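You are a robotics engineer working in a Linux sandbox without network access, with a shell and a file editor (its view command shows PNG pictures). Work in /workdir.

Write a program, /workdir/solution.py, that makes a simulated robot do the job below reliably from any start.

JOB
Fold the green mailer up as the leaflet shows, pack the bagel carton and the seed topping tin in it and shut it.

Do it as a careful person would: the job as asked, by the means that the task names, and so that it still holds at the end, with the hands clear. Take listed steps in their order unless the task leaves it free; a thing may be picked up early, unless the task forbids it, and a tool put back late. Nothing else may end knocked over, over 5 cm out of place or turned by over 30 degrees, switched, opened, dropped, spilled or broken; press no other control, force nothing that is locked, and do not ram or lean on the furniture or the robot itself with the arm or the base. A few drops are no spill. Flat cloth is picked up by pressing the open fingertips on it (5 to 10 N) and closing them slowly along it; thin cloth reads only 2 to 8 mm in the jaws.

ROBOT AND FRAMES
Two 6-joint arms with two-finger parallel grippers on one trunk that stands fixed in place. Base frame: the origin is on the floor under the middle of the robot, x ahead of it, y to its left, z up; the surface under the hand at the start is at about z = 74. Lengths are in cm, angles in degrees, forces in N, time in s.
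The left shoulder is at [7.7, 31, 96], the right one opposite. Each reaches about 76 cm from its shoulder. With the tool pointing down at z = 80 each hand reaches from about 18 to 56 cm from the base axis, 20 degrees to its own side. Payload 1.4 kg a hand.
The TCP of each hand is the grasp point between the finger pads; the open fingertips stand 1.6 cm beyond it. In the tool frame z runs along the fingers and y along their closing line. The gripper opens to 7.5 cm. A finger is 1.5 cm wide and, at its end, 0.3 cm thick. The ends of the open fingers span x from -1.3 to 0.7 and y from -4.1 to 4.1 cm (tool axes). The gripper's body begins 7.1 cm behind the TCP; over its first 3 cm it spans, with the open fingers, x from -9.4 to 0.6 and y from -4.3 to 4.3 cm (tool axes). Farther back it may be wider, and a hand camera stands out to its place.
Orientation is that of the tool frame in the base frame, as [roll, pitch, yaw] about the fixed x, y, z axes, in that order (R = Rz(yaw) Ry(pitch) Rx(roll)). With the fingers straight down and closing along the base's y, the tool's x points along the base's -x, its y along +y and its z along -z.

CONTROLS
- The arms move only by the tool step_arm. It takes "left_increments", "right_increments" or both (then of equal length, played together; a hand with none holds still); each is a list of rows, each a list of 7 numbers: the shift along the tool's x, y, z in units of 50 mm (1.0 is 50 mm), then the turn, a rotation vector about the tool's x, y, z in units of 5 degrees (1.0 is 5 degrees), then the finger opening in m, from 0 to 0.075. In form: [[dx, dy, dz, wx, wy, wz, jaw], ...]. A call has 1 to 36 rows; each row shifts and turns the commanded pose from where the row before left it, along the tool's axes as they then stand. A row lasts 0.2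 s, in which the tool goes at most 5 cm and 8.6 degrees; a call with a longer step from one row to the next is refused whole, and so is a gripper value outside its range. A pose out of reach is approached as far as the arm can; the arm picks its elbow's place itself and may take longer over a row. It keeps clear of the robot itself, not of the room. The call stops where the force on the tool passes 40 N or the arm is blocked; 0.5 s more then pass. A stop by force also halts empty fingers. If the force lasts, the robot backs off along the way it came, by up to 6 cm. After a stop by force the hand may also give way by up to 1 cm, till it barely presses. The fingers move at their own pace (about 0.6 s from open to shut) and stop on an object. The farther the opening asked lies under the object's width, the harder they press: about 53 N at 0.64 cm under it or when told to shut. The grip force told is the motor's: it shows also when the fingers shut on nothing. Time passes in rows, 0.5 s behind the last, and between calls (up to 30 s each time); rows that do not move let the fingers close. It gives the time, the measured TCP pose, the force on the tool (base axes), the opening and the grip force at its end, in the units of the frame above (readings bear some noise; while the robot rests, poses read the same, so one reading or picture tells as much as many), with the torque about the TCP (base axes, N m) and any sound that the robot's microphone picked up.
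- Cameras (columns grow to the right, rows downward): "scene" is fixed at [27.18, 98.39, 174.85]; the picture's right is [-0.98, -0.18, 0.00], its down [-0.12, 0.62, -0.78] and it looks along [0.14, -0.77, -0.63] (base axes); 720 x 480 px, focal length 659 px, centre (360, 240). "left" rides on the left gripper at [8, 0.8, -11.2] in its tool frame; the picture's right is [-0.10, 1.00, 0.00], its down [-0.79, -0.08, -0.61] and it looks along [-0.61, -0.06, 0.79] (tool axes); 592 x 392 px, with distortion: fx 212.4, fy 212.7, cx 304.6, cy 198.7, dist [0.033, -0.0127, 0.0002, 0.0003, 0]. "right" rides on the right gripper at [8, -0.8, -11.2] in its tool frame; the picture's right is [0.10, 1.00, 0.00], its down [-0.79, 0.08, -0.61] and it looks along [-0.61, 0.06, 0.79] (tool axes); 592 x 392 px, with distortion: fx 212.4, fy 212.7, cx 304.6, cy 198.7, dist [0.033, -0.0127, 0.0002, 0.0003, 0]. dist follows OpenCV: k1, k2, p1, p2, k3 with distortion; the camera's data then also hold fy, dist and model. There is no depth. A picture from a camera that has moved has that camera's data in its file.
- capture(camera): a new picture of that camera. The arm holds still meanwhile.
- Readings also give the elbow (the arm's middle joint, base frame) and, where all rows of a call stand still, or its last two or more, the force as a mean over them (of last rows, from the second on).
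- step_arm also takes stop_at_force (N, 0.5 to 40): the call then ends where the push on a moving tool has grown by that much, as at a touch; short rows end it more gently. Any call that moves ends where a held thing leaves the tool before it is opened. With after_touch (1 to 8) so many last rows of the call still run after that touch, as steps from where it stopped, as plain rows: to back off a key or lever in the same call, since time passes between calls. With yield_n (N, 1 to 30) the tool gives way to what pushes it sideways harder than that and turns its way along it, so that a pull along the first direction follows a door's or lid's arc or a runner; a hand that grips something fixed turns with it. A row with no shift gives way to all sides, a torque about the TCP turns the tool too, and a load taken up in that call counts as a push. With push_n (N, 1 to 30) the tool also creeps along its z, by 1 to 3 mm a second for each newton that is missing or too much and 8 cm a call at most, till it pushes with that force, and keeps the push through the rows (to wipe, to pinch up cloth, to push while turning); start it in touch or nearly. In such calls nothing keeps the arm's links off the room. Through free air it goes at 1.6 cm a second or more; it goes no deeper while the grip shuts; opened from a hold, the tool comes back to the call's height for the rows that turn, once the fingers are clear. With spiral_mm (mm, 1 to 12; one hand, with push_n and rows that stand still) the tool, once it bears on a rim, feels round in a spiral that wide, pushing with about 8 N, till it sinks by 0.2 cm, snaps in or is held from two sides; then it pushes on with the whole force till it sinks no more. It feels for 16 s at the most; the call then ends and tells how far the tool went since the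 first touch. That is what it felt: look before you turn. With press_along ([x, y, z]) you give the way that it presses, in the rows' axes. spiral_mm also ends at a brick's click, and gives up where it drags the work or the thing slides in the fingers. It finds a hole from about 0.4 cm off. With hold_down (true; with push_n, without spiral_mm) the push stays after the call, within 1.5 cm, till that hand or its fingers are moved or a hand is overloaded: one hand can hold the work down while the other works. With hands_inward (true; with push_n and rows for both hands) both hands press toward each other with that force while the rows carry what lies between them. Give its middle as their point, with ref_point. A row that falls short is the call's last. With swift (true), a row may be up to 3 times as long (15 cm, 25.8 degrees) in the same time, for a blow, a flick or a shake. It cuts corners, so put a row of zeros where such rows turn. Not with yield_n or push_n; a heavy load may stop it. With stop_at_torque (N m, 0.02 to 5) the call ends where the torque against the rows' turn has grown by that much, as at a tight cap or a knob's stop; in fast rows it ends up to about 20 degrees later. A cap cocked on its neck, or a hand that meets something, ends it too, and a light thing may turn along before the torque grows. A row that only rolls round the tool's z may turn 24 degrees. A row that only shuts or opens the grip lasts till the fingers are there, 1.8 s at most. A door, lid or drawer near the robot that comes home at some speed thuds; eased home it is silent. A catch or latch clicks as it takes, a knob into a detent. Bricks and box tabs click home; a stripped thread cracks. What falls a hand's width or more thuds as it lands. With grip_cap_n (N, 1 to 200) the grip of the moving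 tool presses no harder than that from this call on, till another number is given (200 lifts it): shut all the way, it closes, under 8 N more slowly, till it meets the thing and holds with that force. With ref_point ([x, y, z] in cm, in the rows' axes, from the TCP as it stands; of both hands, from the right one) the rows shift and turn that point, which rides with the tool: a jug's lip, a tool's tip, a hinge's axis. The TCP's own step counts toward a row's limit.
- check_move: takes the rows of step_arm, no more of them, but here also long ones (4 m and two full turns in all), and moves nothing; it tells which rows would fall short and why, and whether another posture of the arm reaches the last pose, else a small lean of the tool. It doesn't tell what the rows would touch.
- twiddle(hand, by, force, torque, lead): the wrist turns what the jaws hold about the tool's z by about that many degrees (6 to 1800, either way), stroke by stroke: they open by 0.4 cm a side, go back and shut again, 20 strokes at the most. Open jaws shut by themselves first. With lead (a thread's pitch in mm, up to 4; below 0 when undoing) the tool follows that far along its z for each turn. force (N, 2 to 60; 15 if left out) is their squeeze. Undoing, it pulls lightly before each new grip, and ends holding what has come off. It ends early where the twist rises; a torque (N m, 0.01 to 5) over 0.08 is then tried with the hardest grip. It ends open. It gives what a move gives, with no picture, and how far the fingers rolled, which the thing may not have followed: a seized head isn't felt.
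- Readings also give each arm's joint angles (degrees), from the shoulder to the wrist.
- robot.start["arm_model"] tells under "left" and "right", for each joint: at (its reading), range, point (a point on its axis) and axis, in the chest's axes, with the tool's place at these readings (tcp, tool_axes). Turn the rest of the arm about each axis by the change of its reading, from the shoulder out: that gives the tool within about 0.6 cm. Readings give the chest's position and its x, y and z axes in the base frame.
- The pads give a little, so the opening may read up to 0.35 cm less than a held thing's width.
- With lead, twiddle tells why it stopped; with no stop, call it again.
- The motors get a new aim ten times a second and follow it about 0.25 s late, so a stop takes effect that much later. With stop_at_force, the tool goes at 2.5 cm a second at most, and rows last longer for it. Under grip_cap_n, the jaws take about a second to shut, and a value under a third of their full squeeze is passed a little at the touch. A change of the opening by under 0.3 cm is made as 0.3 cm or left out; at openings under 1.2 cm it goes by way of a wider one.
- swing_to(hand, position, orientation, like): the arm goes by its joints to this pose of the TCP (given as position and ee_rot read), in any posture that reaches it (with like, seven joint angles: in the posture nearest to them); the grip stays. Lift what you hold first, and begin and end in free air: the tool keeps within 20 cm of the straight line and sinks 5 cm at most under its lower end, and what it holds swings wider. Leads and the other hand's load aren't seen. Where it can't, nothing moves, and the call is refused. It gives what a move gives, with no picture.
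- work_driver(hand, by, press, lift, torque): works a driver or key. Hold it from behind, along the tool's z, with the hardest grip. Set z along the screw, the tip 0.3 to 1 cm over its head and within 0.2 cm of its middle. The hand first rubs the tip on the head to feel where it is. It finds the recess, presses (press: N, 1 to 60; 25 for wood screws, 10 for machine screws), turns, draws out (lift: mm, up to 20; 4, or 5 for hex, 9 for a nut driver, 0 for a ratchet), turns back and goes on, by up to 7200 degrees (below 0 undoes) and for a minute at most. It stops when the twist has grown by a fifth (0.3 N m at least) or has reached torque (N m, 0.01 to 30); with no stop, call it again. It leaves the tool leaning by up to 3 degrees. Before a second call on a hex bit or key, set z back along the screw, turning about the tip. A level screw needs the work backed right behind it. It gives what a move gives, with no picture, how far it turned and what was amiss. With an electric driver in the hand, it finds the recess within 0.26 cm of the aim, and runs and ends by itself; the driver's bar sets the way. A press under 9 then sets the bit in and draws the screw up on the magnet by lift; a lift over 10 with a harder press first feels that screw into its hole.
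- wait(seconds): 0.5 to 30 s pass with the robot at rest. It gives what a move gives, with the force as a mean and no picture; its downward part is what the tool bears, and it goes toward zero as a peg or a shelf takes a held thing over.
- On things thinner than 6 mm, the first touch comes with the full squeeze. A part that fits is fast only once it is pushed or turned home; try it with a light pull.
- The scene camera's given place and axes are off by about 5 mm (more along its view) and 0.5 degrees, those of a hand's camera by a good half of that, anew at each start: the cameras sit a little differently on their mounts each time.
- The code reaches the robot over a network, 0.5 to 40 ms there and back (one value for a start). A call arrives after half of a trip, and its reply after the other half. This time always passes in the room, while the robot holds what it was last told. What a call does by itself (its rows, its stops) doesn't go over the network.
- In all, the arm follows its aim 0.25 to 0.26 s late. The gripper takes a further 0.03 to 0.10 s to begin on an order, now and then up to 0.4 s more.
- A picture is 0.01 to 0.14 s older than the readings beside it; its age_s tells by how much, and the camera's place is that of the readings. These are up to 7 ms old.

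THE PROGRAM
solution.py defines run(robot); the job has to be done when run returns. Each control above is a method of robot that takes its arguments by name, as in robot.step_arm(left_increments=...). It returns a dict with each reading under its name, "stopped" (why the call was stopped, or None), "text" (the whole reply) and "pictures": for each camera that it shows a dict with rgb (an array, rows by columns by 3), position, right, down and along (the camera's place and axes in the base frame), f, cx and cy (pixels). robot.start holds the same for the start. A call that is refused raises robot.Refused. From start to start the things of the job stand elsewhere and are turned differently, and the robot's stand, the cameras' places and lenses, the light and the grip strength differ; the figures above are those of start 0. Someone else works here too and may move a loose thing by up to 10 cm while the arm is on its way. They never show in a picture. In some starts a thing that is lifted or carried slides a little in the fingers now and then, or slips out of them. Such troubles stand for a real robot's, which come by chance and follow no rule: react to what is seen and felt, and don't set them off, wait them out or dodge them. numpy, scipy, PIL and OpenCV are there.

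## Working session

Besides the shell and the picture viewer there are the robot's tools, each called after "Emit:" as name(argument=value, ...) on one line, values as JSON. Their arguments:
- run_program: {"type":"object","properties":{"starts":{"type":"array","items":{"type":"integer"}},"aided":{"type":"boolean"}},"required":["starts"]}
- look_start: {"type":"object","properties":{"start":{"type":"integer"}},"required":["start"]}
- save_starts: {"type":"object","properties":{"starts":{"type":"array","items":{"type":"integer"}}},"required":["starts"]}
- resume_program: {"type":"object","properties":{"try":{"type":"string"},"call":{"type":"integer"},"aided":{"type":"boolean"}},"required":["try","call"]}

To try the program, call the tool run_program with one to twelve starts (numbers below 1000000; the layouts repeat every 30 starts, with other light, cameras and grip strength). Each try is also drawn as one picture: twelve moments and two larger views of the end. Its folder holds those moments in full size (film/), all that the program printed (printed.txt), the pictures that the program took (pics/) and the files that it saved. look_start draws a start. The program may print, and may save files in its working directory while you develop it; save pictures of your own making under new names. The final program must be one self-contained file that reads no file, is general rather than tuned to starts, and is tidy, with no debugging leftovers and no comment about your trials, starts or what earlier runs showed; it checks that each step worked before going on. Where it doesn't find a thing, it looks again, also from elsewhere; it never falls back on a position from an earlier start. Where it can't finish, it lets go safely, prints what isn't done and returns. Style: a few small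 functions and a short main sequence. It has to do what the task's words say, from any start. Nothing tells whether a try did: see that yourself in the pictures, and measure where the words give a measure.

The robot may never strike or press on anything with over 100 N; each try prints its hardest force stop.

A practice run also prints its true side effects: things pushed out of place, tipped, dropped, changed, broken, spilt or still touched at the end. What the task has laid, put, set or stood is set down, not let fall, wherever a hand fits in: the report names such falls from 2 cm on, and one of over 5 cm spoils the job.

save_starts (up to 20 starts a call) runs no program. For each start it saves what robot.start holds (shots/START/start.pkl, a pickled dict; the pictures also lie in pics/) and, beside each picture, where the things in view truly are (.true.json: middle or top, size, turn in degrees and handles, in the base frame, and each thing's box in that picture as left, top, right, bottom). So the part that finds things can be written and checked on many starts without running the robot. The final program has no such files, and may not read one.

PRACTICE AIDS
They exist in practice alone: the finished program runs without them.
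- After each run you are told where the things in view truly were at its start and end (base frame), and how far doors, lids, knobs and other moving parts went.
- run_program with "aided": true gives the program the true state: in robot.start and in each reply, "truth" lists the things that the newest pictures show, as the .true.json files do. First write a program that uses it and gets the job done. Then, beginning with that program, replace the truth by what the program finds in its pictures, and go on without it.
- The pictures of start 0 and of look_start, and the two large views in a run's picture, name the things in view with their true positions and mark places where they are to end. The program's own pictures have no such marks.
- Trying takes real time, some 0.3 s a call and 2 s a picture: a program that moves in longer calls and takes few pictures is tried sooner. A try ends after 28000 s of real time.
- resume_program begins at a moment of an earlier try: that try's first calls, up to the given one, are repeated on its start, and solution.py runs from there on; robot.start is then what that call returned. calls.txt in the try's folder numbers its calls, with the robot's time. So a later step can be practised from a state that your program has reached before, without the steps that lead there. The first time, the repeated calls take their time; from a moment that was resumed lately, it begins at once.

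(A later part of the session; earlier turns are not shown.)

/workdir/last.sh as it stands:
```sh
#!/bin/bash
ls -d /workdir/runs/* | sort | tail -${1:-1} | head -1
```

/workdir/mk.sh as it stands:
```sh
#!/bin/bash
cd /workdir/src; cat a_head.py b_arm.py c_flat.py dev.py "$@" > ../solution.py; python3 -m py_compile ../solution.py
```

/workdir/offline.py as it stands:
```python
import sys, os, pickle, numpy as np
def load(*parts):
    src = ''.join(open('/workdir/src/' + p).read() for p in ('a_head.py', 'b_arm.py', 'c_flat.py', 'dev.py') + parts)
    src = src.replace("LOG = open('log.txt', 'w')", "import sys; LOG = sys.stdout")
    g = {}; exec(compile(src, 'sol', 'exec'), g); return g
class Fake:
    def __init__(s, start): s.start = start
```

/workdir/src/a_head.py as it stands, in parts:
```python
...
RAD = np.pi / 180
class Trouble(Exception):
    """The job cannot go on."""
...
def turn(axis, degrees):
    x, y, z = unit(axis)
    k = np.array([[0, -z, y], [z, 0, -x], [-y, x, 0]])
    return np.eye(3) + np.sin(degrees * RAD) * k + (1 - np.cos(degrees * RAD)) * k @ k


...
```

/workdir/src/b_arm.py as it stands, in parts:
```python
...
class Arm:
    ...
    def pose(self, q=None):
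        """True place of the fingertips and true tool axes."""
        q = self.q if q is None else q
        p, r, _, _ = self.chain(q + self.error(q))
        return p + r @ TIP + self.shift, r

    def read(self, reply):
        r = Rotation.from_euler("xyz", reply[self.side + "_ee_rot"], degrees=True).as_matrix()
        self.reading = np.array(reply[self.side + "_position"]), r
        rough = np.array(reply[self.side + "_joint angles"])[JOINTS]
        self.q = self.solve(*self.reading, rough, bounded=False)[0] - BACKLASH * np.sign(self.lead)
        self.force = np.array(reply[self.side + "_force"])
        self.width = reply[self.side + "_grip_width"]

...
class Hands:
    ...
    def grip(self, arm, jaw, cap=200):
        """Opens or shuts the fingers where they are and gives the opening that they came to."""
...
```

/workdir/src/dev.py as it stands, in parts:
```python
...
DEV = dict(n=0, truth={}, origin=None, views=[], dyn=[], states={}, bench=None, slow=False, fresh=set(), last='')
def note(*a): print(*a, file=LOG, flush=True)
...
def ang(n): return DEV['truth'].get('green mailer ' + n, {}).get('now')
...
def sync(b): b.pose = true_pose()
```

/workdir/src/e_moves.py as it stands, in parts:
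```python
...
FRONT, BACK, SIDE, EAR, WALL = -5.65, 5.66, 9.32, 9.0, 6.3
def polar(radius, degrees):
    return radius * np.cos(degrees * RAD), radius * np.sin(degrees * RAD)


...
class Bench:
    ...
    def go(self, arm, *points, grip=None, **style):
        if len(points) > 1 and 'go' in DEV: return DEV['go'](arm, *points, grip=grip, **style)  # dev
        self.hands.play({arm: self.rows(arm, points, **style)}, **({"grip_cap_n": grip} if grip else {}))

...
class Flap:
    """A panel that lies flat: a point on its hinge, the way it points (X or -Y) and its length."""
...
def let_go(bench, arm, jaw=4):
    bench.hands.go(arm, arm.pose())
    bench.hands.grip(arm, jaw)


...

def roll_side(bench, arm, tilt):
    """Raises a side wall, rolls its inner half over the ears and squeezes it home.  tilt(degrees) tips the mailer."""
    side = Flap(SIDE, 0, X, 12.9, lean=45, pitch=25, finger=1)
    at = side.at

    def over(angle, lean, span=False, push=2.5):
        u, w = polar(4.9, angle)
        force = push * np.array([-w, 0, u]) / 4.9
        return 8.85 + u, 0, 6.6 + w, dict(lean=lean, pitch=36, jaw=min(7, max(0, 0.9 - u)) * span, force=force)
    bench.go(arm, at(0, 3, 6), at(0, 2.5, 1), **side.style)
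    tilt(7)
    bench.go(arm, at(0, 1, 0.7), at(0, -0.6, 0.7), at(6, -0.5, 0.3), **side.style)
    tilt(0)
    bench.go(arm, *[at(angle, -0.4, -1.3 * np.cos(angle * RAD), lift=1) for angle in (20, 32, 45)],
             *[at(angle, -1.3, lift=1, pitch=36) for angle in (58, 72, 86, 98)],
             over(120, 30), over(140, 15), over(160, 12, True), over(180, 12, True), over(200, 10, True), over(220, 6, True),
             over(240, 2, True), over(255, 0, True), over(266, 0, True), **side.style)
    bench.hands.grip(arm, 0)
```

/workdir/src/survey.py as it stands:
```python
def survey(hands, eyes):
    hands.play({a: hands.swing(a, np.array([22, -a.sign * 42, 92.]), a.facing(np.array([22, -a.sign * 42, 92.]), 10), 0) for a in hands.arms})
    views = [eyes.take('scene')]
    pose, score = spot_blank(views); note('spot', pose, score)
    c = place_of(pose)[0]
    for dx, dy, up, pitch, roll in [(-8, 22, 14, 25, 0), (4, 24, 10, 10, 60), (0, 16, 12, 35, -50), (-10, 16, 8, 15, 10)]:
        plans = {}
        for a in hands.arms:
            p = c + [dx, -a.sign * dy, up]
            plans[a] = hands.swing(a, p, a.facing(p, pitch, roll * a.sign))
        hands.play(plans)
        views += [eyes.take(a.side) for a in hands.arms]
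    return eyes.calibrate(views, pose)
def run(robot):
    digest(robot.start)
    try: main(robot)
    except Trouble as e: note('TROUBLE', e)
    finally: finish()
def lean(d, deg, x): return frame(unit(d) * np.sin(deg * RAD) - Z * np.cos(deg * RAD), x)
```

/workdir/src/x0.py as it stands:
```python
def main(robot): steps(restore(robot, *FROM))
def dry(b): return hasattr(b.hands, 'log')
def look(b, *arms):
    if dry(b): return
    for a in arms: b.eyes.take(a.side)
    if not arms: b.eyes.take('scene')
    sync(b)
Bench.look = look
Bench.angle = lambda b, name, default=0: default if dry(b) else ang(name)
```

```bash
cd /workdir && cat $(./last.sh)/log.txt | cut -c1-200 | head -60
```

```text
162  R(9.1 -0.2 2.1) e(0.1 -0.2 -0.1) F(-0 -0 -1) j1.6   
163  R(9.0 -0.2 2.0) e(-0.0 -0.2 -0.2) F(-1 2 -0) j0.9 M(40.1 -2.5 -92) bw=89 riw=105 rwt=75  
164  R(9.0 -0.2 2.0) e(-0.0 -0.2 -0.2) F(-2 1 -1) j0.9   
    89.9 75.4 104.9
165  R(8.9 -0.2 2.1) e(-0.1 -0.2 -0.1) F(2 -2 -0) j0.9 M(40.1 -2.6 -92)  
    90.0 75.4 104.9
166  R(8.9 -0.0 2.2) e(0.2 -0.0 -0.0) F(3 -3 2) j1.6 M(40.1 -2.6 -92 tilt1) riw=103 rwt=76  
    89.7 75.8 103.4
167  R(8.8 -0.0 2.2) e(0.0 -0.0 0.0) F(3 -3 2) j2.6   
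    89.7 75.9 103.3
168  R(9.1 -0.2 0.7) e(0.1 -0.2 -0.1) F(-1 -0 2) j1.6   
169  R(9.1 -0.1 0.7) e(0.1 -0.1 -0.1) F(-1 -1 2) j0.9 M(40.1 -2.6 -92) riw=104 rwt=77  
170  R(9.1 -0.1 0.7) e(0.1 -0.1 -0.1) F(-2 0 2) j0.9 M(40.1 -2.7 -92)  
    89.8 76.8 103.6
171  R(9.1 -0.2 0.6) e(0.1 -0.2 -0.2) F(-7 4 1) j0.9 M(40.1 -2.7 -92 tilt1) rwt=76  
    89.7 76.0 104.3
172  R(9.4 -0.3 0.6) e(0.4 -0.3 -0.2) F(-10 4 5) j0.9 M(40.2 -2.9 -93 tilt2) lbe=88 riw=105  
    89.7 75.6 104.7
173  R(9.9 -0.3 0.6) e(0.9 -0.2 -0.2) F(-10 0 10) j0.9 M(40.2 -3.5 -93 tilt3) lbe=87 rwt=75  
    89.7 75.1 105.1
174  R(9.0 0.1 0.9) e(-0.0 0.1 0.1) F(6 -5 3) j0.9 M(40.3 -2.6 -91 tilt1) lbe=88 riw=102 rwt=78  
    90.3 78.4 102.0
175  R(8.9 -0.0 0.8) e(-0.1 -0.0 0.0) F(3 -2 2) j2.5 M(40.2 -2.5 -92 tilt2) bw=87 lbe=89 riw=101  
    89.6 78.3 100.9
```

```bash
cd /workdir && cat > src/x1.py <<'E'
FROM = '049_start1', 167
def steps(b):
    hands = b.hands; L, R = hands.arms
    def say(): note('   ', ang('right outer wall'), ang('right wall top'), ang('right inner wall'), DEV['truth']['green mailer']['centre'], ang('back wall'))
    sync(b)
    st = dict(lean=0, pitch=36)
    b.go(R, (9, -2, 5), (9, -3, 9), jaw=2.6, **st); say()
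    st = dict(lean=0, pitch=15, roll=90, jaw=0)
    b.go(R, (9, -1, 9), (8.8, -1, 7.5), **st); say()
    for f in (0, 3, 6, 10, 15, 20, 25): b.go(R, (8.8, -1, 6.7), force=-f * Z, **st); say()
    b.go(R, (8.8, -1, 7.5), (8.8, -1, 10), **st); say()
    b.look(R)
E
./mk.sh e_moves.py survey.py x0.py x1.py
```

```text
(no output)
```

Emit:
resume_program(try="049_start1", call=167, aided=true)

```text
start 1: the program ran to its end; ended at 247 s after 11 calls; force stops 0; side effects: post box left back ear is still touched; picture: runs/050_start1/film.png
truly, at the start (base frame, cm): green mailer middle [37.5, -7.0, 74.1], turned -91.0 degrees; bagel carton middle [49.2, 28.5, 75.1], turned 33.0 degrees; green mailer inside top [37.9, -7.0, 74.3], turned -91.0 degrees; seed topping tin middle [47.7, -26.5, 74.8], turned -11.0 degrees; green mailer right inner wall middle [37.3, -26.4, 74.1], turned to 0.0 degrees (shut 90.0, open 0.0); green mailer right wall top middle [37.3, -23.0, 74.1], turned to 0.0 degrees (shut 90.0, open 0.0); green mailer right front ear middle [28.7, -18.4, 74.1], turned to -0.0 degrees (shut 90.0, open 0.0); green mailer left inner wall middle [37.7, 12.4, 74.1], turned to 0.0 degrees (shut 90.0, open 0.0); green mailer right outer wall middle [37.3, -19.5, 74.1], turned to -0.0 degrees (shut 90.0, open 0.0); green mailer left wall top middle [37.7, 9.0, 74.1], turned to 0.0 degrees (shut 90.0, open 0.0); green mailer right back ear middle [46.0, -18.6, 74.1], turned to 0.0 degrees (shut 90.0, open 0.0)
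truly, at the end (base frame, cm): green mailer middle [40.1, -2.6, 74.2], turned -91.0 degrees; bagel carton middle [49.2, 28.5, 75.1], turned 33.0 degrees; green mailer left back ear middle [43.5, 6.4, 77.2], turned to 88.6 degrees (shut 90.0, open 0.0); green mailer right wall top middle [39.9, -11.6, 80.5], turned to 88.7 degrees (shut 90.0, open 0.0); green mailer left front ear middle [37.0, 6.5, 77.3], turned to 90.5 degrees (shut 90.0, open 0.0); green mailer left outer wall middle [40.4, 9.9, 74.2], turned to 0.7 degrees (shut 90.0, open 0.0); green mailer right lid wing middle [45.6, -13.2, 86.0], turned to 0.0 degrees (shut 90.0, open 0.0); green mailer left lid wing middle [46.1, 7.8, 86.0], turned to 0.0 degrees (shut 90.0, open 0.0); green mailer right inner wall middle [39.9, -11.2, 77.4], turned to 90.7 degrees (shut 90.0, open 0.0); green mailer left wall top middle [40.5, 13.4, 74.3], turned to 0.0 degrees (shut 90.0, open 0.0); green mailer right outer wall middle [39.8, -11.9, 77.3], turned to 89.5 degrees (shut 90.0, open 0.0); green mailer back wall middle [45.8, -2.7, 77.3], turned to 89.1 degrees (shut 90.0, open 0.0); green mailer lid middle [45.9, -2.7, 86.0], turned to 0.3 degrees (shut 90.0, open 0.0); green mailer left inner wall middle [40.5, 16.9, 74.3], turned to -0.0 degrees (shut 90.0, open 0.0); green mailer front wall middle [34.3, -2.4, 77.3], turned to 88.0 degrees (shut 90.0, open 0.0); green mailer tuck flap middle [46.0, -2.7, 94.2], turned to -0.1 degrees (shut 90.0, open 0.0)
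truly, parts that move: green mailer right inner wall turns from 90 (shut) to 0 (open) degrees: 0 at the start, 0 to 109 on the way, 90.7 at the end; green mailer right wall top turns from 90 (shut) to 0 (open) degrees: 0 at the start, 0 to 89.7 on the way, 88.7 at the end; green mailer right front ear turns from 90 (shut) to 0 (open) degrees: -0 at the start, -0 to 90 on the way, 89.5 at the end; green mailer left inner wall turns from 90 (shut) to 0 (open) degrees: 0 at the start, 0 to 0 on the way, -0 at the end; green mailer right outer wall turns from 90 (shut) to 0 (open) degrees: -0 at the start, -0 to 90.4 on the way, 89.5 at the end; green mailer left wall top turns from 90 (shut) to 0 (open) degrees: 0 at the start, 0 to 0 on the way, 0 at the end; green mailer right back ear turns from 90 (shut) to 0 (open) degrees: 0 at the start, 0 to 0 on the way, 0 at the end; green mailer left back ear turns from 90 (shut) to 0 (open) degrees: 88.8 at the start, 88.6 to 89 on the way, 88.6 at the end
```

```bash
cd /workdir && cat $(./last.sh)/log.txt | cut -c1-200 | head -60
```

```text
168  R(9.1 -3.0 8.8) e(0.1 -0.0 -0.2) F(1 -0 -5) j2.6   
    89.7 76.0 103.1 [40.1, -2.6, 74.2] 88.8
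169  R(8.8 -1.0 7.6) e(0.0 0.0 0.1) F(-1 0 3) j0.0 M(40.1 -2.6 -92)  
    89.7 76.3 102.9 [40.1, -2.6, 74.2] 88.8
170  R(8.9 -1.1 6.7) e(0.1 -0.1 0.0) F(-3 3 2) j0.0 riw=99 rwt=80  ['heard: click, click']
    89.7 80.5 98.7 [40.1, -2.6, 74.2] 88.9
171  R(8.8 -1.1 6.7) e(0.0 -0.1 -0.0) F(5 -6 5) j0.0 M(40.1 -2.6 -91) fw=88  
    89.9 80.5 98.7 [40.1, -2.6, 74.2] 89.1
172  R(8.8 -1.1 6.6) e(0.0 -0.1 -0.1) F(-1 0 4) j0.0 M(40.1 -2.5 -91)  
    90.0 80.5 98.7 [40.1, -2.5, 74.2] 89.1
173  R(8.8 -1.2 6.6) e(0.0 -0.2 -0.1) F(-0 1 6) j0.0   
    90.0 80.5 98.7 [40.1, -2.5, 74.2] 89.1
174  R(8.8 -1.2 6.5) e(-0.0 -0.2 -0.2) F(1 1 12) j0.0   
    90.4 80.5 98.7 [40.1, -2.5, 74.2] 89.1
175  R(8.8 -1.2 6.4) e(-0.0 -0.2 -0.3) F(-2 1 15) j0.0 riw=92 rwt=89  
    90.4 88.6 91.8 [40.1, -2.5, 74.2] 89.1
176  R(8.8 -1.3 6.4) e(-0.0 -0.3 -0.3) F(-0 -0 20) j0.0 riw=91 rwt=90  
    90.4 89.7 90.7 [40.1, -2.5, 74.2] 89.1
177  R(8.9 -0.8 10.2) e(0.1 0.2 0.2) F(-0 -1 -3) j0.0 M(40.1 -2.6 -91) rwt=89  
    89.5 88.7 90.7 [40.1, -2.6, 74.2] 89.1
```

```bash
cd /workdir && cat > src/x1.py <<'E'
FROM = '041_start1', 149
def steps(b):
    hands = b.hands; L, R = hands.arms
    def say(): note('   ', ang('right outer wall'), ang('right wall top'), ang('right inner wall'), DEV['truth']['green mailer']['centre'], ang('back wall'))
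    st = dict(lean=0, pitch=36)
    b.go(R, (8.2, 0, 2.6), jaw=2.6, **st); say()
    b.go(R, (8.6, 0, 2.8), jaw=1.8, **st); say()
    b.go(R, (9.0, 0, 2.8), jaw=0, grip=8, **st); say()
    hands.grip(R, 0, 8); say()
    for w, f in ((2.8, 5), (2.6, 10), (2.2, 14), (1.8, 16), (1.4, 18)): b.go(R, (9.0, 0, w), jaw=0, force=-f * Z, **st); say()
    hands.go(R, R.pose())
    hands.grip(R, 2.6); say()
    b.look(R)
E
./mk.sh e_moves.py survey.py x0.py x1.py
```

```text
(no output)
```

Emit:
resume_program(try="041_start1", call=149, aided=true)

```text
start 1: the program ran to its end; ended at 233 s after 12 calls; force stops 0; side effects: post box left back ear is still touched; post box right inner is still touched; picture: runs/051_start1/film.png
truly, at the start (base frame, cm): green mailer middle [37.5, -7.0, 74.1], turned -91.0 degrees; bagel carton middle [49.2, 28.5, 75.1], turned 33.0 degrees; green mailer inside top [37.9, -7.0, 74.3], turned -91.0 degrees; seed topping tin middle [47.7, -26.5, 74.8], turned -11.0 degrees; green mailer right inner wall middle [37.3, -26.4, 74.1], turned to 0.0 degrees (shut 90.0, open 0.0); green mailer right wall top middle [37.3, -23.0, 74.1], turned to 0.0 degrees (shut 90.0, open 0.0); green mailer right front ear middle [28.7, -18.4, 74.1], turned to -0.0 degrees (shut 90.0, open 0.0); green mailer left inner wall middle [37.7, 12.4, 74.1], turned to 0.0 degrees (shut 90.0, open 0.0); green mailer right outer wall middle [37.3, -19.5, 74.1], turned to -0.0 degrees (shut 90.0, open 0.0); green mailer left wall top middle [37.7, 9.0, 74.1], turned to 0.0 degrees (shut 90.0, open 0.0); green mailer right back ear middle [46.0, -18.6, 74.1], turned to 0.0 degrees (shut 90.0, open 0.0)
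truly, at the end (base frame, cm): green mailer middle [40.0, -2.5, 74.1], turned -92.0 degrees; bagel carton middle [49.2, 28.5, 75.1], turned 33.0 degrees; seed topping tin middle [47.7, -26.5, 74.8], turned -11.0 degrees; green mailer left back ear middle [43.4, 6.4, 77.2], turned to 88.9 degrees (shut 90.0, open 0.0); green mailer right outer wall middle [39.7, -11.9, 77.3], turned to 89.1 degrees (shut 90.0, open 0.0); green mailer right inner wall middle [39.8, -10.7, 77.6], turned to 94.0 degrees (shut 90.0, open 0.0); green mailer right front ear middle [36.4, -11.4, 77.3], turned to 89.4 degrees (shut 90.0, open 0.0); green mailer right wall top middle [39.7, -11.6, 80.5], turned to 76.1 degrees (shut 90.0, open 0.0); green mailer left front ear middle [36.9, 6.6, 77.3], turned to 90.6 degrees (shut 90.0, open 0.0); green mailer left outer wall middle [40.4, 10.0, 74.2], turned to 0.6 degrees (shut 90.0, open 0.0); green mailer left lid wing middle [46.0, 7.9, 86.0], turned to 0.0 degrees (shut 90.0, open 0.0); green mailer left wall top middle [40.5, 13.5, 74.2], turned to 0.0 degrees (shut 90.0, open 0.0); green mailer back wall middle [45.7, -2.7, 77.3], turned to 90.1 degrees (shut 90.0, open 0.0); green mailer front wall middle [34.1, -2.3, 77.3], turned to 86.0 degrees (shut 90.0, open 0.0); green mailer left inner wall middle [40.6, 16.9, 74.3], turned to -0.0 degrees (shut 90.0, open 0.0); green mailer lid middle [45.6, -2.7, 85.9], turned to 0.0 degrees (shut 90.0, open 0.0)
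truly, parts that move: green mailer right inner wall turns from 90 (shut) to 0 (open) degrees: 0 at the start, 0 to 96.8 on the way, 94 at the end; green mailer right wall top turns from 90 (shut) to 0 (open) degrees: 0 at the start, 0 to 97.5 on the way, 76.1 at the end; green mailer right front ear turns from 90 (shut) to 0 (open) degrees: -0 at the start, -0 to 90.9 on the way, 89.4 at the end; green mailer left inner wall turns from 90 (shut) to 0 (open) degrees: 0 at the start, 0 to 0 on the way, -0 at the end; green mailer right outer wall turns from 90 (shut) to 0 (open) degrees: -0 at the start, -0 to 90.4 on the way, 89.1 at the end; green mailer left wall top turns from 90 (shut) to 0 (open) degrees: 0 at the start, 0 to 0 on the way, 0 at the end; green mailer right back ear turns from 90 (shut) to 0 (open) degrees: 0 at the start, 0 to 90.2 on the way, 89.5 at the end; green mailer left back ear turns from 90 (shut) to 0 (open) degrees: 89.5 at the start, 88.5 to 89.5 on the way, 88.9 at the end
```

```bash
cd /workdir && cat $(./last.sh)/log.txt | cut -c1-200 | head -60
```

```text
150  R(8.1 -0.3 2.5) e(-0.1 -0.2 -0.1) F(2 1 -4) j2.6 M(39.9 -2.5 -92) riw=62 rwt=97  
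    89.0 97.4 61.7 [39.9, -2.5, 74.2] 90.0
151  R(8.3 -0.3 2.6) e(-0.3 -0.2 -0.2) F(-1 1 -3) j1.9 M(40.0 -2.4 -92) lbe=90 rfe=91 riw=86 row=90 rwt=81  
    89.9 80.6 86.2 [40.0, -2.4, 74.2] 90.0
152  R(8.4 -0.2 2.6) e(-0.6 -0.2 -0.2) F(-4 2 -3) j1.9 lbe=89 rfe=89 row=89 rwt=82  
    89.0 81.6 86.1 [40.0, -2.4, 74.2] 90.0
153  R(8.4 -0.2 2.5) e(-0.6 -0.2 -0.3) F(-4 3 -2) j1.9   
    89.0 81.6 86.1 [40.0, -2.4, 74.2] 90.0
154  R(8.5 -0.3 2.5) e(-0.5 -0.3 -0.3) F(-4 4 0) j1.8 riw=87 rwt=81  
    89.0 81.0 87.0 [40.0, -2.4, 74.1] 90.0
155  R(8.6 -0.3 2.4) e(-0.4 -0.3 -0.2) F(-3 0 7) j1.8   
    89.0 80.8 87.4 [40.0, -2.4, 74.1] 90.0
156  R(8.6 -0.4 2.1) e(-0.4 -0.4 -0.1) F(-0 -2 16) j1.9 riw=88 rwt=80  
    89.1 80.1 88.3 [40.0, -2.4, 74.1] 90.0
157  R(8.7 -0.4 1.5) e(-0.3 -0.4 -0.2) F(-1 -2 17) j1.9 riw=89  
    89.1 79.5 89.3 [40.0, -2.4, 74.1] 90.0
158  R(8.7 -0.5 0.3) e(-0.3 -0.5 -1.1) F(-1 0 12) j1.8 M(39.9 -2.5 -92) riw=97 rwt=75  
    89.3 74.7 96.8 [39.9, -2.5, 74.1] 90.0
159  R(8.3 -0.3 0.5) e(-0.4 0.2 0.2) F(2 -2 2) j1.8   
160  R(8.6 -0.2 0.5) e(-0.1 0.4 0.2) F(2 -2 2) j2.6 M(40.0 -2.5 -92) riw=94 rwt=76  
    89.1 76.1 94.0 [40.0, -2.5, 74.1] 90.1
```

```bash
cd /workdir && cat > src/x1.py <<'E'
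FROM = '041_start1', 155
def steps(b):
    hands = b.hands; L, R = hands.arms
    def say(): note('   ', ang('right outer wall'), ang('right wall top'), ang('right inner wall'), DEV['truth']['green mailer']['centre'], hands.heard.split('right_grip_force: ')[-1][:5])
    st = dict(lean=0, pitch=36)
    b.go(R, (8.9, 0, 2.3), jaw=0, **st); say()
    b.go(R, (9.0, 0, 2.3), jaw=0, grip=7, **st); say()
    hands.grip(R, 0, 7); say()
    for w, f in ((2.3, 5), (2.3, 10), (2.2, 14), (2.0, 16), (1.6, 18)): b.go(R, (9.0, 0, w), jaw=0, force=-f * Z, **st); say()
    hands.go(R, R.pose())
    hands.grip(R, 2.6); say()
    b.look(R)
E
./mk.sh e_moves.py survey.py x0.py x1.py
```

```text
(no output)
```

Emit:
resume_program(try="041_start1", call=155, aided=true)

```text
start 1: the program ran to its end; ended at 233 s after 11 calls; force stops 0; side effects: post box left back ear is still touched; picture: runs/052_start1/film.png
truly, at the start (base frame, cm): green mailer middle [37.5, -7.0, 74.1], turned -91.0 degrees; bagel carton middle [49.2, 28.5, 75.1], turned 33.0 degrees; green mailer inside top [37.9, -7.0, 74.3], turned -91.0 degrees; seed topping tin middle [47.7, -26.5, 74.8], turned -11.0 degrees; green mailer right inner wall middle [37.3, -26.4, 74.1], turned to 0.0 degrees (shut 90.0, open 0.0); green mailer right wall top middle [37.3, -23.0, 74.1], turned to 0.0 degrees (shut 90.0, open 0.0); green mailer right front ear middle [28.7, -18.4, 74.1], turned to -0.0 degrees (shut 90.0, open 0.0); green mailer left inner wall middle [37.7, 12.4, 74.1], turned to 0.0 degrees (shut 90.0, open 0.0); green mailer right outer wall middle [37.3, -19.5, 74.1], turned to -0.0 degrees (shut 90.0, open 0.0); green mailer left wall top middle [37.7, 9.0, 74.1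], turned to 0.0 degrees (shut 90.0, open 0.0); green mailer right back ear middle [46.0, -18.6, 74.1], turned to 0.0 degrees (shut 90.0, open 0.0)
truly, at the end (base frame, cm): green mailer middle [40.1, -2.4, 74.1], turned -91.0 degrees; bagel carton middle [49.2, 28.5, 75.1], turned 33.0 degrees; seed topping tin middle [47.7, -26.5, 74.8], turned -11.0 degrees; green mailer right inner wall middle [39.9, -11.1, 77.6], turned to 109.2 degrees (shut 90.0, open 0.0); green mailer right outer wall middle [39.9, -11.8, 77.3], turned to 89.9 degrees (shut 90.0, open 0.0); green mailer left back ear middle [43.5, 6.5, 77.2], turned to 88.9 degrees (shut 90.0, open 0.0); green mailer right front ear middle [36.5, -11.4, 77.3], turned to 89.5 degrees (shut 90.0, open 0.0); green mailer right wall top middle [39.9, -11.4, 80.6], turned to 69.5 degrees (shut 90.0, open 0.0); green mailer left front ear middle [36.9, 6.6, 77.3], turned to 90.5 degrees (shut 90.0, open 0.0); green mailer left outer wall middle [40.4, 10.1, 74.2], turned to 0.6 degrees (shut 90.0, open 0.0); green mailer left lid wing middle [46.0, 8.0, 86.0], turned to 0.0 degrees (shut 90.0, open 0.0); green mailer left wall top middle [40.5, 13.6, 74.2], turned to 0.0 degrees (shut 90.0, open 0.0); green mailer back wall middle [45.8, -2.6, 77.3], turned to 90.1 degrees (shut 90.0, open 0.0); green mailer front wall middle [34.2, -2.3, 77.3], turned to 85.8 degrees (shut 90.0, open 0.0); green mailer right lid wing middle [45.5, -13.1, 86.0], turned to 0.0 degrees (shut 90.0, open 0.0); green mailer left inner wall middle [40.6, 17.0, 74.3], turned to -0.0 degrees (shut 90.0, open 0.0)
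truly, parts that move: green mailer right inner wall turns from 90 (shut) to 0 (open) degrees: 0 at the start, 0 to 110.9 on the way, 109.2 at the end; green mailer right wall top turns from 90 (shut) to 0 (open) degrees: 0 at the start, 0 to 69.9 on the way, 69.5 at the end; green mailer right front ear turns from 90 (shut) to 0 (open) degrees: -0 at the start, -0 to 89.6 on the way, 89.5 at the end; green mailer left inner wall turns from 90 (shut) to 0 (open) degrees: 0 at the start, 0 to 0 on the way, -0 at the end; green mailer right outer wall turns from 90 (shut) to 0 (open) degrees: -0 at the start, -0 to 90 on the way, 89.9 at the end; green mailer left wall top turns from 90 (shut) to 0 (open) degrees: 0 at the start, 0 to 0 on the way, 0 at the end; green mailer right back ear turns from 90 (shut) to 0 (open) degrees: 0 at the start, 0 to 0 on the way, 0 at the end; green mailer left back ear turns from 90 (shut) to 0 (open) degrees: 88.7 at the start, 88.7 to 88.9 on the way, 88.9 at the end
```

```bash
cd /workdir && cat $(./last.sh)/log.txt | cut -c1-200 | head -60
```

```text
156  R(8.8 0.1 2.3) e(-0.1 0.1 -0.0) F(1 -2 -2) j0.9   
    90.0 69.2 110.8 [40.1, -2.4, 74.2] 28.5

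157  R(8.8 0.1 2.3) e(-0.2 0.1 -0.0) F(-1 1 -2) j0.9   
    90.0 69.2 110.8 [40.1, -2.4, 74.2] 29.0

158  R(8.8 0.1 2.3) e(-0.2 0.1 -0.0) F(-0 -0 -3) j0.9   
    90.0 69.2 110.8 [40.1, -2.4, 74.2] 29.4

159  R(8.9 -0.0 2.2) e(-0.1 0.0 -0.1) F(-1 2 2) j0.9   
    90.0 69.2 110.8 [40.1, -2.4, 74.2] 29.2

160  R(9.0 -0.1 2.2) e(-0.0 -0.1 -0.1) F(-2 2 7) j0.9   
    90.0 69.1 110.9 [40.1, -2.4, 74.1] 29.1

161  R(9.1 -0.2 2.1) e(0.1 -0.2 -0.1) F(1 -3 10) j0.9   
    90.0 69.1 110.9 [40.1, -2.4, 74.1] 29.1

162  R(9.1 -0.1 2.1) e(0.0 -0.1 0.1) F(3 -4 21) j0.9   
    90.0 69.1 110.9 [40.1, -2.4, 74.1] 29.0

163  R(9.2 -0.3 1.9) e(0.2 -0.3 0.3) F(4 -5 24) j0.9 riw=110 rwt=70  
    90.0 69.7 110.4 [40.1, -2.4, 74.1] 28.9

164  R(8.9 0.1 2.3) e(-0.3 0.4 0.4) F(2 -4 2) j0.9   
165  R(8.9 0.1 2.3) e(-0.3 0.4 0.4) F(1 -1 2) j2.6 riw=109  
    89.9 69.5 109.2 [40.1, -2.4, 74.1] 0.0
r
```

```bash
cd /workdir && cat > src/x1.py <<'E'
FROM = '052_start1', 165
def steps(b):
    hands = b.hands; L, R = hands.arms
    def say(): note('   ', ang('right outer wall'), ang('right wall top'), ang('right inner wall'), DEV['truth']['green mailer']['centre'], hands.heard.split('right_grip_force: ')[-1][:4])
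    st = dict(lean=0, pitch=36)
    b.go(R, (9.0, 0, 2.4), jaw=2, **st); say()
    hands.grip(R, 0, 8); say()
    for w, f in ((2.4, 5), (2.4, 10), (2.3, 14), (2.1, 16), (1.8, 18)): b.go(R, (9.0, 0, w), jaw=0, force=-f * Z, **st); say()
    hands.go(R, R.pose())
    hands.grip(R, 2.6); say()
    b.look(R)
E
./mk.sh e_moves.py survey.py x0.py x1.py
```

```text
(no output)
```

Emit:
resume_program(try="052_start1", call=165, aided=true)

```text
start 1: the program ran to its end; ended at 242 s after 11 calls; force stops 0; side effects: post box left back ear is still touched; picture: runs/053_start1/film.png
truly, at the start (base frame, cm): green mailer middle [37.5, -7.0, 74.1], turned -91.0 degrees; bagel carton middle [49.2, 28.5, 75.1], turned 33.0 degrees; green mailer inside top [37.9, -7.0, 74.3], turned -91.0 degrees; seed topping tin middle [47.7, -26.5, 74.8], turned -11.0 degrees; green mailer right inner wall middle [37.3, -26.4, 74.1], turned to 0.0 degrees (shut 90.0, open 0.0); green mailer right wall top middle [37.3, -23.0, 74.1], turned to 0.0 degrees (shut 90.0, open 0.0); green mailer right front ear middle [28.7, -18.4, 74.1], turned to -0.0 degrees (shut 90.0, open 0.0); green mailer left inner wall middle [37.7, 12.4, 74.1], turned to 0.0 degrees (shut 90.0, open 0.0); green mailer right outer wall middle [37.3, -19.5, 74.1], turned to -0.0 degrees (shut 90.0, open 0.0); green mailer left wall top middle [37.7, 9.0, 74.1], turned to 0.0 degrees (shut 90.0, open 0.0); green mailer right back ear middle [46.0, -18.6, 74.1], turned to 0.0 degrees (shut 90.0, open 0.0)
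truly, at the end (base frame, cm): green mailer middle [40.1, -2.5, 74.1], turned -91.0 degrees; bagel carton middle [49.2, 28.5, 75.1], turned 33.0 degrees; green mailer inside top [40.5, -2.5, 74.3], turned -91.0 degrees; seed topping tin middle [47.7, -26.5, 74.8], turned -11.0 degrees; green mailer right outer wall middle [39.9, -11.8, 77.3], turned to 89.6 degrees (shut 90.0, open 0.0); green mailer right inner wall middle [39.9, -11.1, 77.5], turned to 99.1 degrees (shut 90.0, open 0.0); green mailer right front ear middle [36.7, -11.4, 77.3], turned to 89.5 degrees (shut 90.0, open 0.0); green mailer left back ear middle [43.5, 6.5, 77.2], turned to 88.8 degrees (shut 90.0, open 0.0); green mailer right wall top middle [39.9, -11.5, 80.5], turned to 80.1 degrees (shut 90.0, open 0.0); green mailer left front ear middle [37.1, 6.6, 77.3], turned to 90.5 degrees (shut 90.0, open 0.0); green mailer left outer wall middle [40.4, 10.0, 74.2], turned to 0.6 degrees (shut 90.0, open 0.0); green mailer left lid wing middle [46.0, 7.9, 86.0], turned to 0.0 degrees (shut 90.0, open 0.0); green mailer left wall top middle [40.5, 13.5, 74.2], turned to 0.0 degrees (shut 90.0, open 0.0); green mailer back wall middle [45.8, -2.6, 77.3], turned to 90.1 degrees (shut 90.0, open 0.0); green mailer front wall middle [34.4, -2.3, 77.3], turned to 87.9 degrees (shut 90.0, open 0.0); green mailer right lid wing middle [45.5, -13.1, 86.0], turned to 0.0 degrees (shut 90.0, open 0.0)
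truly, parts that move: green mailer right inner wall turns from 90 (shut) to 0 (open) degrees: 0 at the start, 0 to 110.9 on the way, 99.1 at the end; green mailer right wall top turns from 90 (shut) to 0 (open) degrees: 0 at the start, 0 to 80.4 on the way, 80.1 at the end; green mailer right front ear turns from 90 (shut) to 0 (open) degrees: -0 at the start, -0 to 89.6 on the way, 89.5 at the end; green mailer left inner wall turns from 90 (shut) to 0 (open) degrees: 0 at the start, 0 to 0 on the way, -0 at the end; green mailer right outer wall turns from 90 (shut) to 0 (open) degrees: -0 at the start, -0 to 90 on the way, 89.6 at the end; green mailer left wall top turns from 90 (shut) to 0 (open) degrees: 0 at the start, 0 to 0 on the way, 0 at the end; green mailer right back ear turns from 90 (shut) to 0 (open) degrees: 0 at the start, 0 to 0 on the way, 0 at the end; green mailer left back ear turns from 90 (shut) to 0 (open) degrees: 88.7 at the start, 88.7 to 88.9 on the way, 88.8 at the end
```

```bash
cd /workdir && cat $(./last.sh)/log.txt | cut -c1-200 | head -60
```

```text
166  R(9.1 -0.2 2.3) e(0.1 -0.2 -0.1) F(-1 0 -3) j2.0 rwt=69  
    89.9 69.4 109.2 [40.1, -2.4, 74.1] 0.1

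167  R(8.9 -0.2 2.4) e(-0.1 -0.2 0.0) F(-1 1 -0) j0.9 M(40.1 -2.5 -91) riw=110 rwt=70  
168  R(8.9 -0.2 2.4) e(-0.1 -0.2 0.0) F(-2 0 -1) j0.9   
    90.0 69.8 110.2 [40.1, -2.5, 74.2] 16.0
169  R(9.0 -0.2 2.4) e(-0.1 -0.2 0.0) F(3 -4 7) j0.9   
    90.0 69.9 110.2 [40.1, -2.5, 74.1] 17.2
170  R(9.0 -0.3 2.4) e(-0.1 -0.3 -0.0) F(2 -5 15) j0.9   
    90.0 70.1 110.0 [40.1, -2.5, 74.1] 17.3
171  R(9.0 -0.4 2.3) e(0.0 -0.4 -0.0) F(4 -5 19) j0.9 riw=103 rwt=78  
    89.8 77.5 102.8 [40.1, -2.5, 74.1] 17.5
172  R(9.1 -0.3 2.2) e(0.1 -0.3 0.1) F(0 -2 20) j0.9 fw=87 riw=100 rwt=80  ['heard: click, click']
    90.0 80.2 100.1 [40.1, -2.5, 74.1] 18.4
173  R(9.2 -0.4 1.9) e(0.2 -0.4 0.1) F(2 -2 23) j0.9 fw=88  
    89.8 80.4 100.0 [40.1, -2.5, 74.1] 19.0
174  R(8.9 -0.1 2.0) e(-0.3 0.3 0.2) F(3 -4 7) j0.9   
175  R(8.9 -0.1 2.0) e(-0.3 0.3 0.2) F(0 -1 2) j2.6 riw=99  
    89.6 80.1 99.1 [40.1, -2.5, 74.1] 0.0
```

```bash
cd /workdir && python3 - <<'E'
s=open('src/e_moves.py').read()
i=s.index('def roll_side')
s=s[:i]+'''def roll_side(bench, arm, other, hold, pitch):
    """Raises a side wall and rolls its inner half over the ears.  The other hand pinches the mailer at hold."""
    side = Flap(SIDE, 0, X, 12.9, lean=45, pitch=25, finger=1)
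    at = side.at

    def tip_up(degrees):
        style = dict(fold=(SIDE * X, turn(Y, degrees)), force=-4 * Z * (degrees == 0))
        bench.go(other, (*hold, style), hold, pitch=pitch)

    def over(angle, lean, span=False, push=2.5):
        u, w = polar(4.9, angle)
        force = push * np.array([-w, 0, u]) / 4.9
        return 8.85 + u, 0, 6.6 + w, dict(lean=lean, pitch=36, jaw=min(7, max(0, 0.9 - u)) * span, force=force)
    bench.go(arm, at(0, 3, 6), at(0, 2.5, 1), **side.style)
    tip_up(7)
    bench.go(arm, at(0, 1, 0.7), at(0, -0.6, 0.7), at(6, -0.5, 0.3), **side.style)
    tip_up(0)
    bench.go(arm, *[at(angle, -0.4, -1.3 * np.cos(angle * RAD), lift=1) for angle in (20, 32, 45)],
             *[at(angle, -1.3, lift=1, pitch=32, lean=lean) for angle, lean in ((58, 40), (72, 35), (86, 30), (98, 27))],
             over(120, 22), over(140, 15), over(160, 12, True), over(180, 12, True), over(200, 10, True), over(220, 6, True),
             over(240, 2, True), over(255, 0, True), over(266, 0, True), **side.style)


def lock_side(bench, arm):
    """Squeezes the rolled wall until its tabs are over their slots and strokes it down until they click."""
    hands = bench.hands
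    hands.heard = ""
    hands.grip(arm, 0)
    for cap in (8, 6, 10, 5):
        bench.go(arm, (EAR, 0, 2.4), pitch=36)
        hands.grip(arm, 2)
        bench.go(arm, (EAR, 0, 2.4), jaw=2, pitch=36)
        hands.grip(arm, 0, cap)
        bench.go(arm, *[(EAR, 0, w, dict(force=-f * Z)) for w, f in ((2.4, 8), (2.3, 14), (2.1, 17), (1.9, 19), (1.9, 19))], pitch=36)
        if "click" in hands.heard:
            break
    else:
        raise Trouble(f"the {arm.side} wall's tabs have not clicked")
    let_go(bench, arm, 2.6)
    bench.go(arm, (EAR, -2, 5), (EAR, -3, 9), jaw=2.6, pitch=36)
    bench.go(arm, (8.8, -1, 9), (8.8, -1, 7.3), *[(8.8, -1, 6.6, dict(force=-f * Z)) for f in (5, 12, 20, 20, 0)], (8.8, -1, 9), pitch=15, roll=90)


def hold_side(bench, arm):
    bench.go(arm, (EAR, -3, 9), (EAR, -2, 5), (EAR, 0, 2.6), jaw=3, pitch=36)
    bench.hands.grip(arm, 0)
'''
open('src/e_moves.py','w').write(s)
E
cat > src/x1.py <<'E'
FROM = '040_start1', 126
def steps(b):
    hands = b.hands; L, R = hands.arms
    if dry(b): b.go(L, (EAR, 2.9, 3.5), pitch=51); hands.heard = 'click'
    roll_side(b, R, L, (EAR, 2.9, 3.5), 51)
    if not dry(b): lock_side(b, R)
    b.look(R)
    hold_side(b, R)
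    let_go(b, L, 3)
    b.go(L, (EAR, 0, 7), (EAR + 1, -2, 10), (18, -3, 12, dict(pitch=30)), pitch=51, jaw=3)
    b.look(L)
    roll_side(b, L, R, (EAR, 0, 2.6), 36)
    if not dry(b): lock_side(b, L)
    b.look(L)
E
./mk.sh e_moves.py survey.py x0.py x1.py; python3 dry.py e_moves.py,x0.py,x1.py 36,0,-90 2>&1
```

```text
 7 rows L(-9.0 2.9 3.5)(44 24 140 -26 123 32) | guard 18.4 j5b/body phys 18.4 low 2.4 lim 31 trunk 5 lid 1.7
10 rows R(24.7 -0.0 1.0)(-16 32 141 -12 43 3) | guard 20.3 j5b/body phys 20.3 low 2.7 lim 32 trunk 6 lid 99.0
 2 rows L(-9.4 2.9 3.5)(41 23 145 -34 117 33) | guard 24.5 fing/fing phys 31.2 low 2.2 lim 28 trunk 4 lid 1.8
 3 rows R(21.7 -0.0 1.6)(-10 29 144 -19 45 11) | guard 21.4 fing/fing phys 28.1 low 2.4 lim 29 trunk 4 lid 99.0
 2 rows L(-9.0 2.9 3.5)(44 24 140 -26 123 32) | guard 21.1 fing/fing phys 26.9 low 2.4 lim 32 trunk 6 lid 1.8
17 rows R(9.1 -0.0 1.7)(42 24 134 -6 113 36) | guard 3.7 body/fing phys 5.4 low 4.6 lim 22 trunk 0 lid 0.9
 5 rows R(9.0 -0.0 2.6)(43 23 133 -4 114 37) | guard 4.4 j5b/j5 phys 6.9 low 5.5 lim 38 trunk 8 lid 1.7
 1 rows L(-9.0 2.9 3.5)(44 24 140 -26 123 32) | guard 4.4 j5b/j5 phys 8.4 low 2.4 lim 33 trunk 6 lid 1.8
 6 rows L(-18.0 -3.0 12.0)(29 -6 137 22 104 26) | guard 4.6 j5b/j5 phys 6.8 low 4.2 lim 28 trunk 4 lid 3.2
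 9 rows L(-24.7 -0.0 1.0)(-16 32 141 -12 43 3) | guard 17.5 fing/j5 phys 17.6 low 2.7 lim 27 trunk 3 lid 99.0
 2 rows R(9.3 -0.0 2.6)(39 20 139 -12 107 36) | guard 24.3 fing/fing phys 31.6 low 5.2 lim 34 trunk 7 lid 1.7
 3 rows L(-21.7 -0.0 1.6)(-10 29 144 -19 45 11) | guard 21.2 fing/fing phys 28.6 low 2.4 lim 29 trunk 4 lid 99.0
 2 rows R(9.0 -0.0 2.6)(43 22 133 -4 114 37) | guard 20.9 fing/fing phys 27.3 low 5.5 lim 39 trunk 9 lid 1.7
17 rows L(-9.1 -0.0 1.7)(42 24 134 -6 113 36) | guard 3.6 j5b/j5 phys 5.4 low 4.6 lim 22 trunk 0 lid 0.9
```

Emit:
resume_program(try="040_start1", call=126, aided=true)

```text
start 1: the program ran to its end; ended at 234 s after 26 calls; force stops 0; side effects: post box left back ear is still touched; post box right inner is still touched; post box front is still touched; picture: runs/054_start1/film.png
truly, at the start (base frame, cm): green mailer middle [37.5, -7.0, 74.1], turned -91.0 degrees; bagel carton middle [49.2, 28.5, 75.1], turned 33.0 degrees; green mailer inside top [37.9, -7.0, 74.3], turned -91.0 degrees; seed topping tin middle [47.7, -26.5, 74.8], turned -11.0 degrees; green mailer right inner wall middle [37.3, -26.4, 74.1], turned to 0.0 degrees (shut 90.0, open 0.0); green mailer right wall top middle [37.3, -23.0, 74.1], turned to 0.0 degrees (shut 90.0, open 0.0); green mailer right front ear middle [28.7, -18.4, 74.1], turned to -0.0 degrees (shut 90.0, open 0.0); green mailer left inner wall middle [37.7, 12.4, 74.1], turned to 0.0 degrees (shut 90.0, open 0.0); green mailer right outer wall middle [37.3, -19.5, 74.1], turned to -0.0 degrees (shut 90.0, open 0.0); green mailer left wall top middle [37.7, 9.0, 74.1], turned to 0.0 degrees (shut 90.0, open 0.0); green mailer right back ear middle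 [46.0, -18.6, 74.1], turned to 0.0 degrees (shut 90.0, open 0.0)
truly, at the end (base frame, cm): green mailer middle [41.6, -4.1, 74.2], turned -81.0 degrees; bagel carton middle [49.2, 28.5, 75.1], turned 33.0 degrees; seed topping tin middle [47.7, -26.5, 74.8], turned -11.0 degrees; green mailer left back ear middle [43.3, 5.9, 77.2], turned to 76.8 degrees (shut 90.0, open 0.0); green mailer right inner wall middle [42.8, -11.3, 77.8], turned to 71.1 degrees (shut 90.0, open 0.0); green mailer right outer wall middle [43.1, -13.4, 77.3], turned to 88.6 degrees (shut 90.0, open 0.0); green mailer right wall top middle [43.1, -13.1, 80.5], turned to 82.5 degrees (shut 90.0, open 0.0); green mailer left outer wall middle [39.6, 8.3, 74.2], turned to 0.3 degrees (shut 90.0, open 0.0); green mailer left front ear middle [36.7, 4.2, 77.5], turned to 90.5 degrees (shut 90.0, open 0.0); green mailer front wall middle [35.6, -5.0, 77.2], turned to 82.5 degrees (shut 90.0, open 0.0); green mailer left wall top middle [39.1, 11.7, 74.2], turned to 0.0 degrees (shut 90.0, open 0.0); green mailer left lid wing middle [45.5, 7.2, 86.0], turned to 0.0 degrees (shut 90.0, open 0.0); green mailer back wall middle [47.2, -3.2, 77.3], turned to 89.9 degrees (shut 90.0, open 0.0); green mailer left inner wall middle [38.5, 15.1, 74.2], turned to -0.0 degrees (shut 90.0, open 0.0); green mailer lid middle [47.2, -3.2, 85.9], turned to 0.0 degrees (shut 90.0, open 0.0); green mailer right lid wing middle [48.9, -13.6, 86.0], turned to 0.0 degrees (shut 90.0, open 0.0)
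truly, parts that move: green mailer right inner wall turns from 90 (shut) to 0 (open) degrees: 0 at the start, 0 to 75.5 on the way, 71.1 at the end; green mailer right wall top turns from 90 (shut) to 0 (open) degrees: 0 at the start, 0 to 97 on the way, 82.5 at the end; green mailer right front ear turns from 90 (shut) to 0 (open) degrees: -0 at the start, -0 to 90.8 on the way, 89.2 at the end; green mailer left inner wall turns from 90 (shut) to 0 (open) degrees: 0 at the start, 0 to 0 on the way, -0 at the end; green mailer right outer wall turns from 90 (shut) to 0 (open) degrees: -0 at the start, -0 to 90.4 on the way, 88.6 at the end; green mailer left wall top turns from 90 (shut) to 0 (open) degrees: 0 at the start, 0 to 0 on the way, 0 at the end; green mailer right back ear turns from 90 (shut) to 0 (open) degrees: 0 at the start, 0 to 90 on the way, 89.4 at the end; green mailer left back ear turns from 90 (shut) to 0 (open) degrees: 89.5 at the start, 76.8 to 89.5 on the way, 76.8 at the end
```

```bash
cd /workdir && cat $(./last.sh)/log.txt | cut -c1-200 | head -70
```

```text
127  R(24.7 -0.5 0.8) e(0.0 -0.5 -0.2) F(-1 -2 3) j0.0 bw=90 lbe=89  
128  L(-9.5 3.0 3.7) e(-0.1 0.1 0.2) F(2 2 -1) j0.2 M(40.0 -2.4 -91 tilt6) lbe=88 low=6  
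129  R(21.5 -0.5 1.4) e(-0.1 -0.4 -0.2) F(2 2 -4) j0.0   
130  L(-9.1 3.0 3.6) e(-0.1 0.1 0.1) F(-4 -4 9) j0.2 M(40.0 -2.4 -91) riw=4 row=10 rwt=5  
131  R(7.8 4.9 6.6) e(-1.3 4.9 4.9) F(-4 1 11) j1.2 M(41.7 -2.6 -83) lbe=81 rbe=90 rfe=91 riw=2 row=90 rwt=90  
132  R(7.2 4.3 6.2) e(-1.9 4.3 4.5) F(-1 0 8) j0.0 rfe=90 riw=14 rwt=95  
133  R(6.7 1.7 4.0) e(-2.3 1.7 1.6) F(-1 0 4) j0.0 bw=90 fw=85 riw=46 rwt=96  
134  R(6.9 1.1 3.5) e(-2.1 1.1 1.1) F(-1 1 4) j2.0 M(41.6 -2.8 -83) lfe=90 riw=64 rwt=97  
135  R(6.8 1.1 3.5) e(-2.2 1.1 1.1) F(-3 -0 3) j2.0 fw=86 rfe=89 row=89  
136  R(7.4 0.6 3.1) e(-1.6 0.6 0.7) F(-2 -0 2) j0.0 M(41.6 -2.9 -83) riw=59  
137  R(7.9 0.6 2.0) e(-1.2 0.7 0.1) F(-3 3 18) j0.0 fw=85 riw=66 rwt=94  
138  R(7.9 0.5 2.7) e(-1.1 0.5 0.3) F(-2 1 -4) j0.0 M(41.5 -3.1 -83) fw=84 riw=69 rwt=92  
139  R(7.6 0.7 3.0) e(-1.4 0.7 0.6) F(-3 2 -3) j2.0 M(41.5 -3.7 -82) lbe=78 riw=70  
140  R(7.6 0.7 3.1) e(-1.4 0.7 0.7) F(-0 -0 2) j2.0   
141  R(7.9 0.6 2.9) e(-1.1 0.6 0.5) F(-0 -0 2) j0.0 rbe=89 riw=62 rwt=91  
142  R(8.2 0.5 2.0) e(-0.8 0.5 0.1) F(-3 3 18) j0.0 riw=66 rwt=89  
143  R(8.0 0.6 2.7) e(-1.0 0.6 0.3) F(-4 3 -4) j0.0 M(41.5 -3.8 -82) fw=83 riw=68 rwt=88  
144  R(7.8 0.7 2.9) e(-1.2 0.7 0.5) F(-3 3 -2) j2.0 M(41.5 -3.9 -82) fw=84 riw=74  
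145  R(7.8 0.7 2.9) e(-1.2 0.7 0.5) F(-4 2 -4) j2.0   
146  R(8.1 0.5 2.8) e(-1.0 0.5 0.4) F(-2 3 -2) j0.0 riw=66 rwt=87  
147  R(8.3 0.6 1.8) e(-0.7 0.6 -0.0) F(-1 5 17) j0.0 fw=83 riw=70 rwt=86  
148  R(8.1 0.5 2.7) e(-0.9 0.5 0.3) F(-2 4 -4) j0.0 M(41.4 -3.9 -82) riw=71 rwt=84  
149  R(7.8 0.8 3.1) e(-1.2 0.8 0.7) F(-3 1 -1) j2.0 M(41.6 -4.1 -81) lbe=77 riw=75  
150  R(7.9 0.8 3.1) e(-1.1 0.8 0.7) F(-4 1 1) j2.0 riw=76 rwt=85  
151  R(8.2 0.6 2.9) e(-0.9 0.6 0.5) F(-2 2 4) j0.0 riw=67 row=88 rwt=84  
152  R(8.3 0.6 2.0) e(-0.7 0.6 0.1) F(-1 4 18) j0.0 fw=82 riw=71 row=89 rwt=82  
TROUBLE the right wall's tabs have not clicked
```

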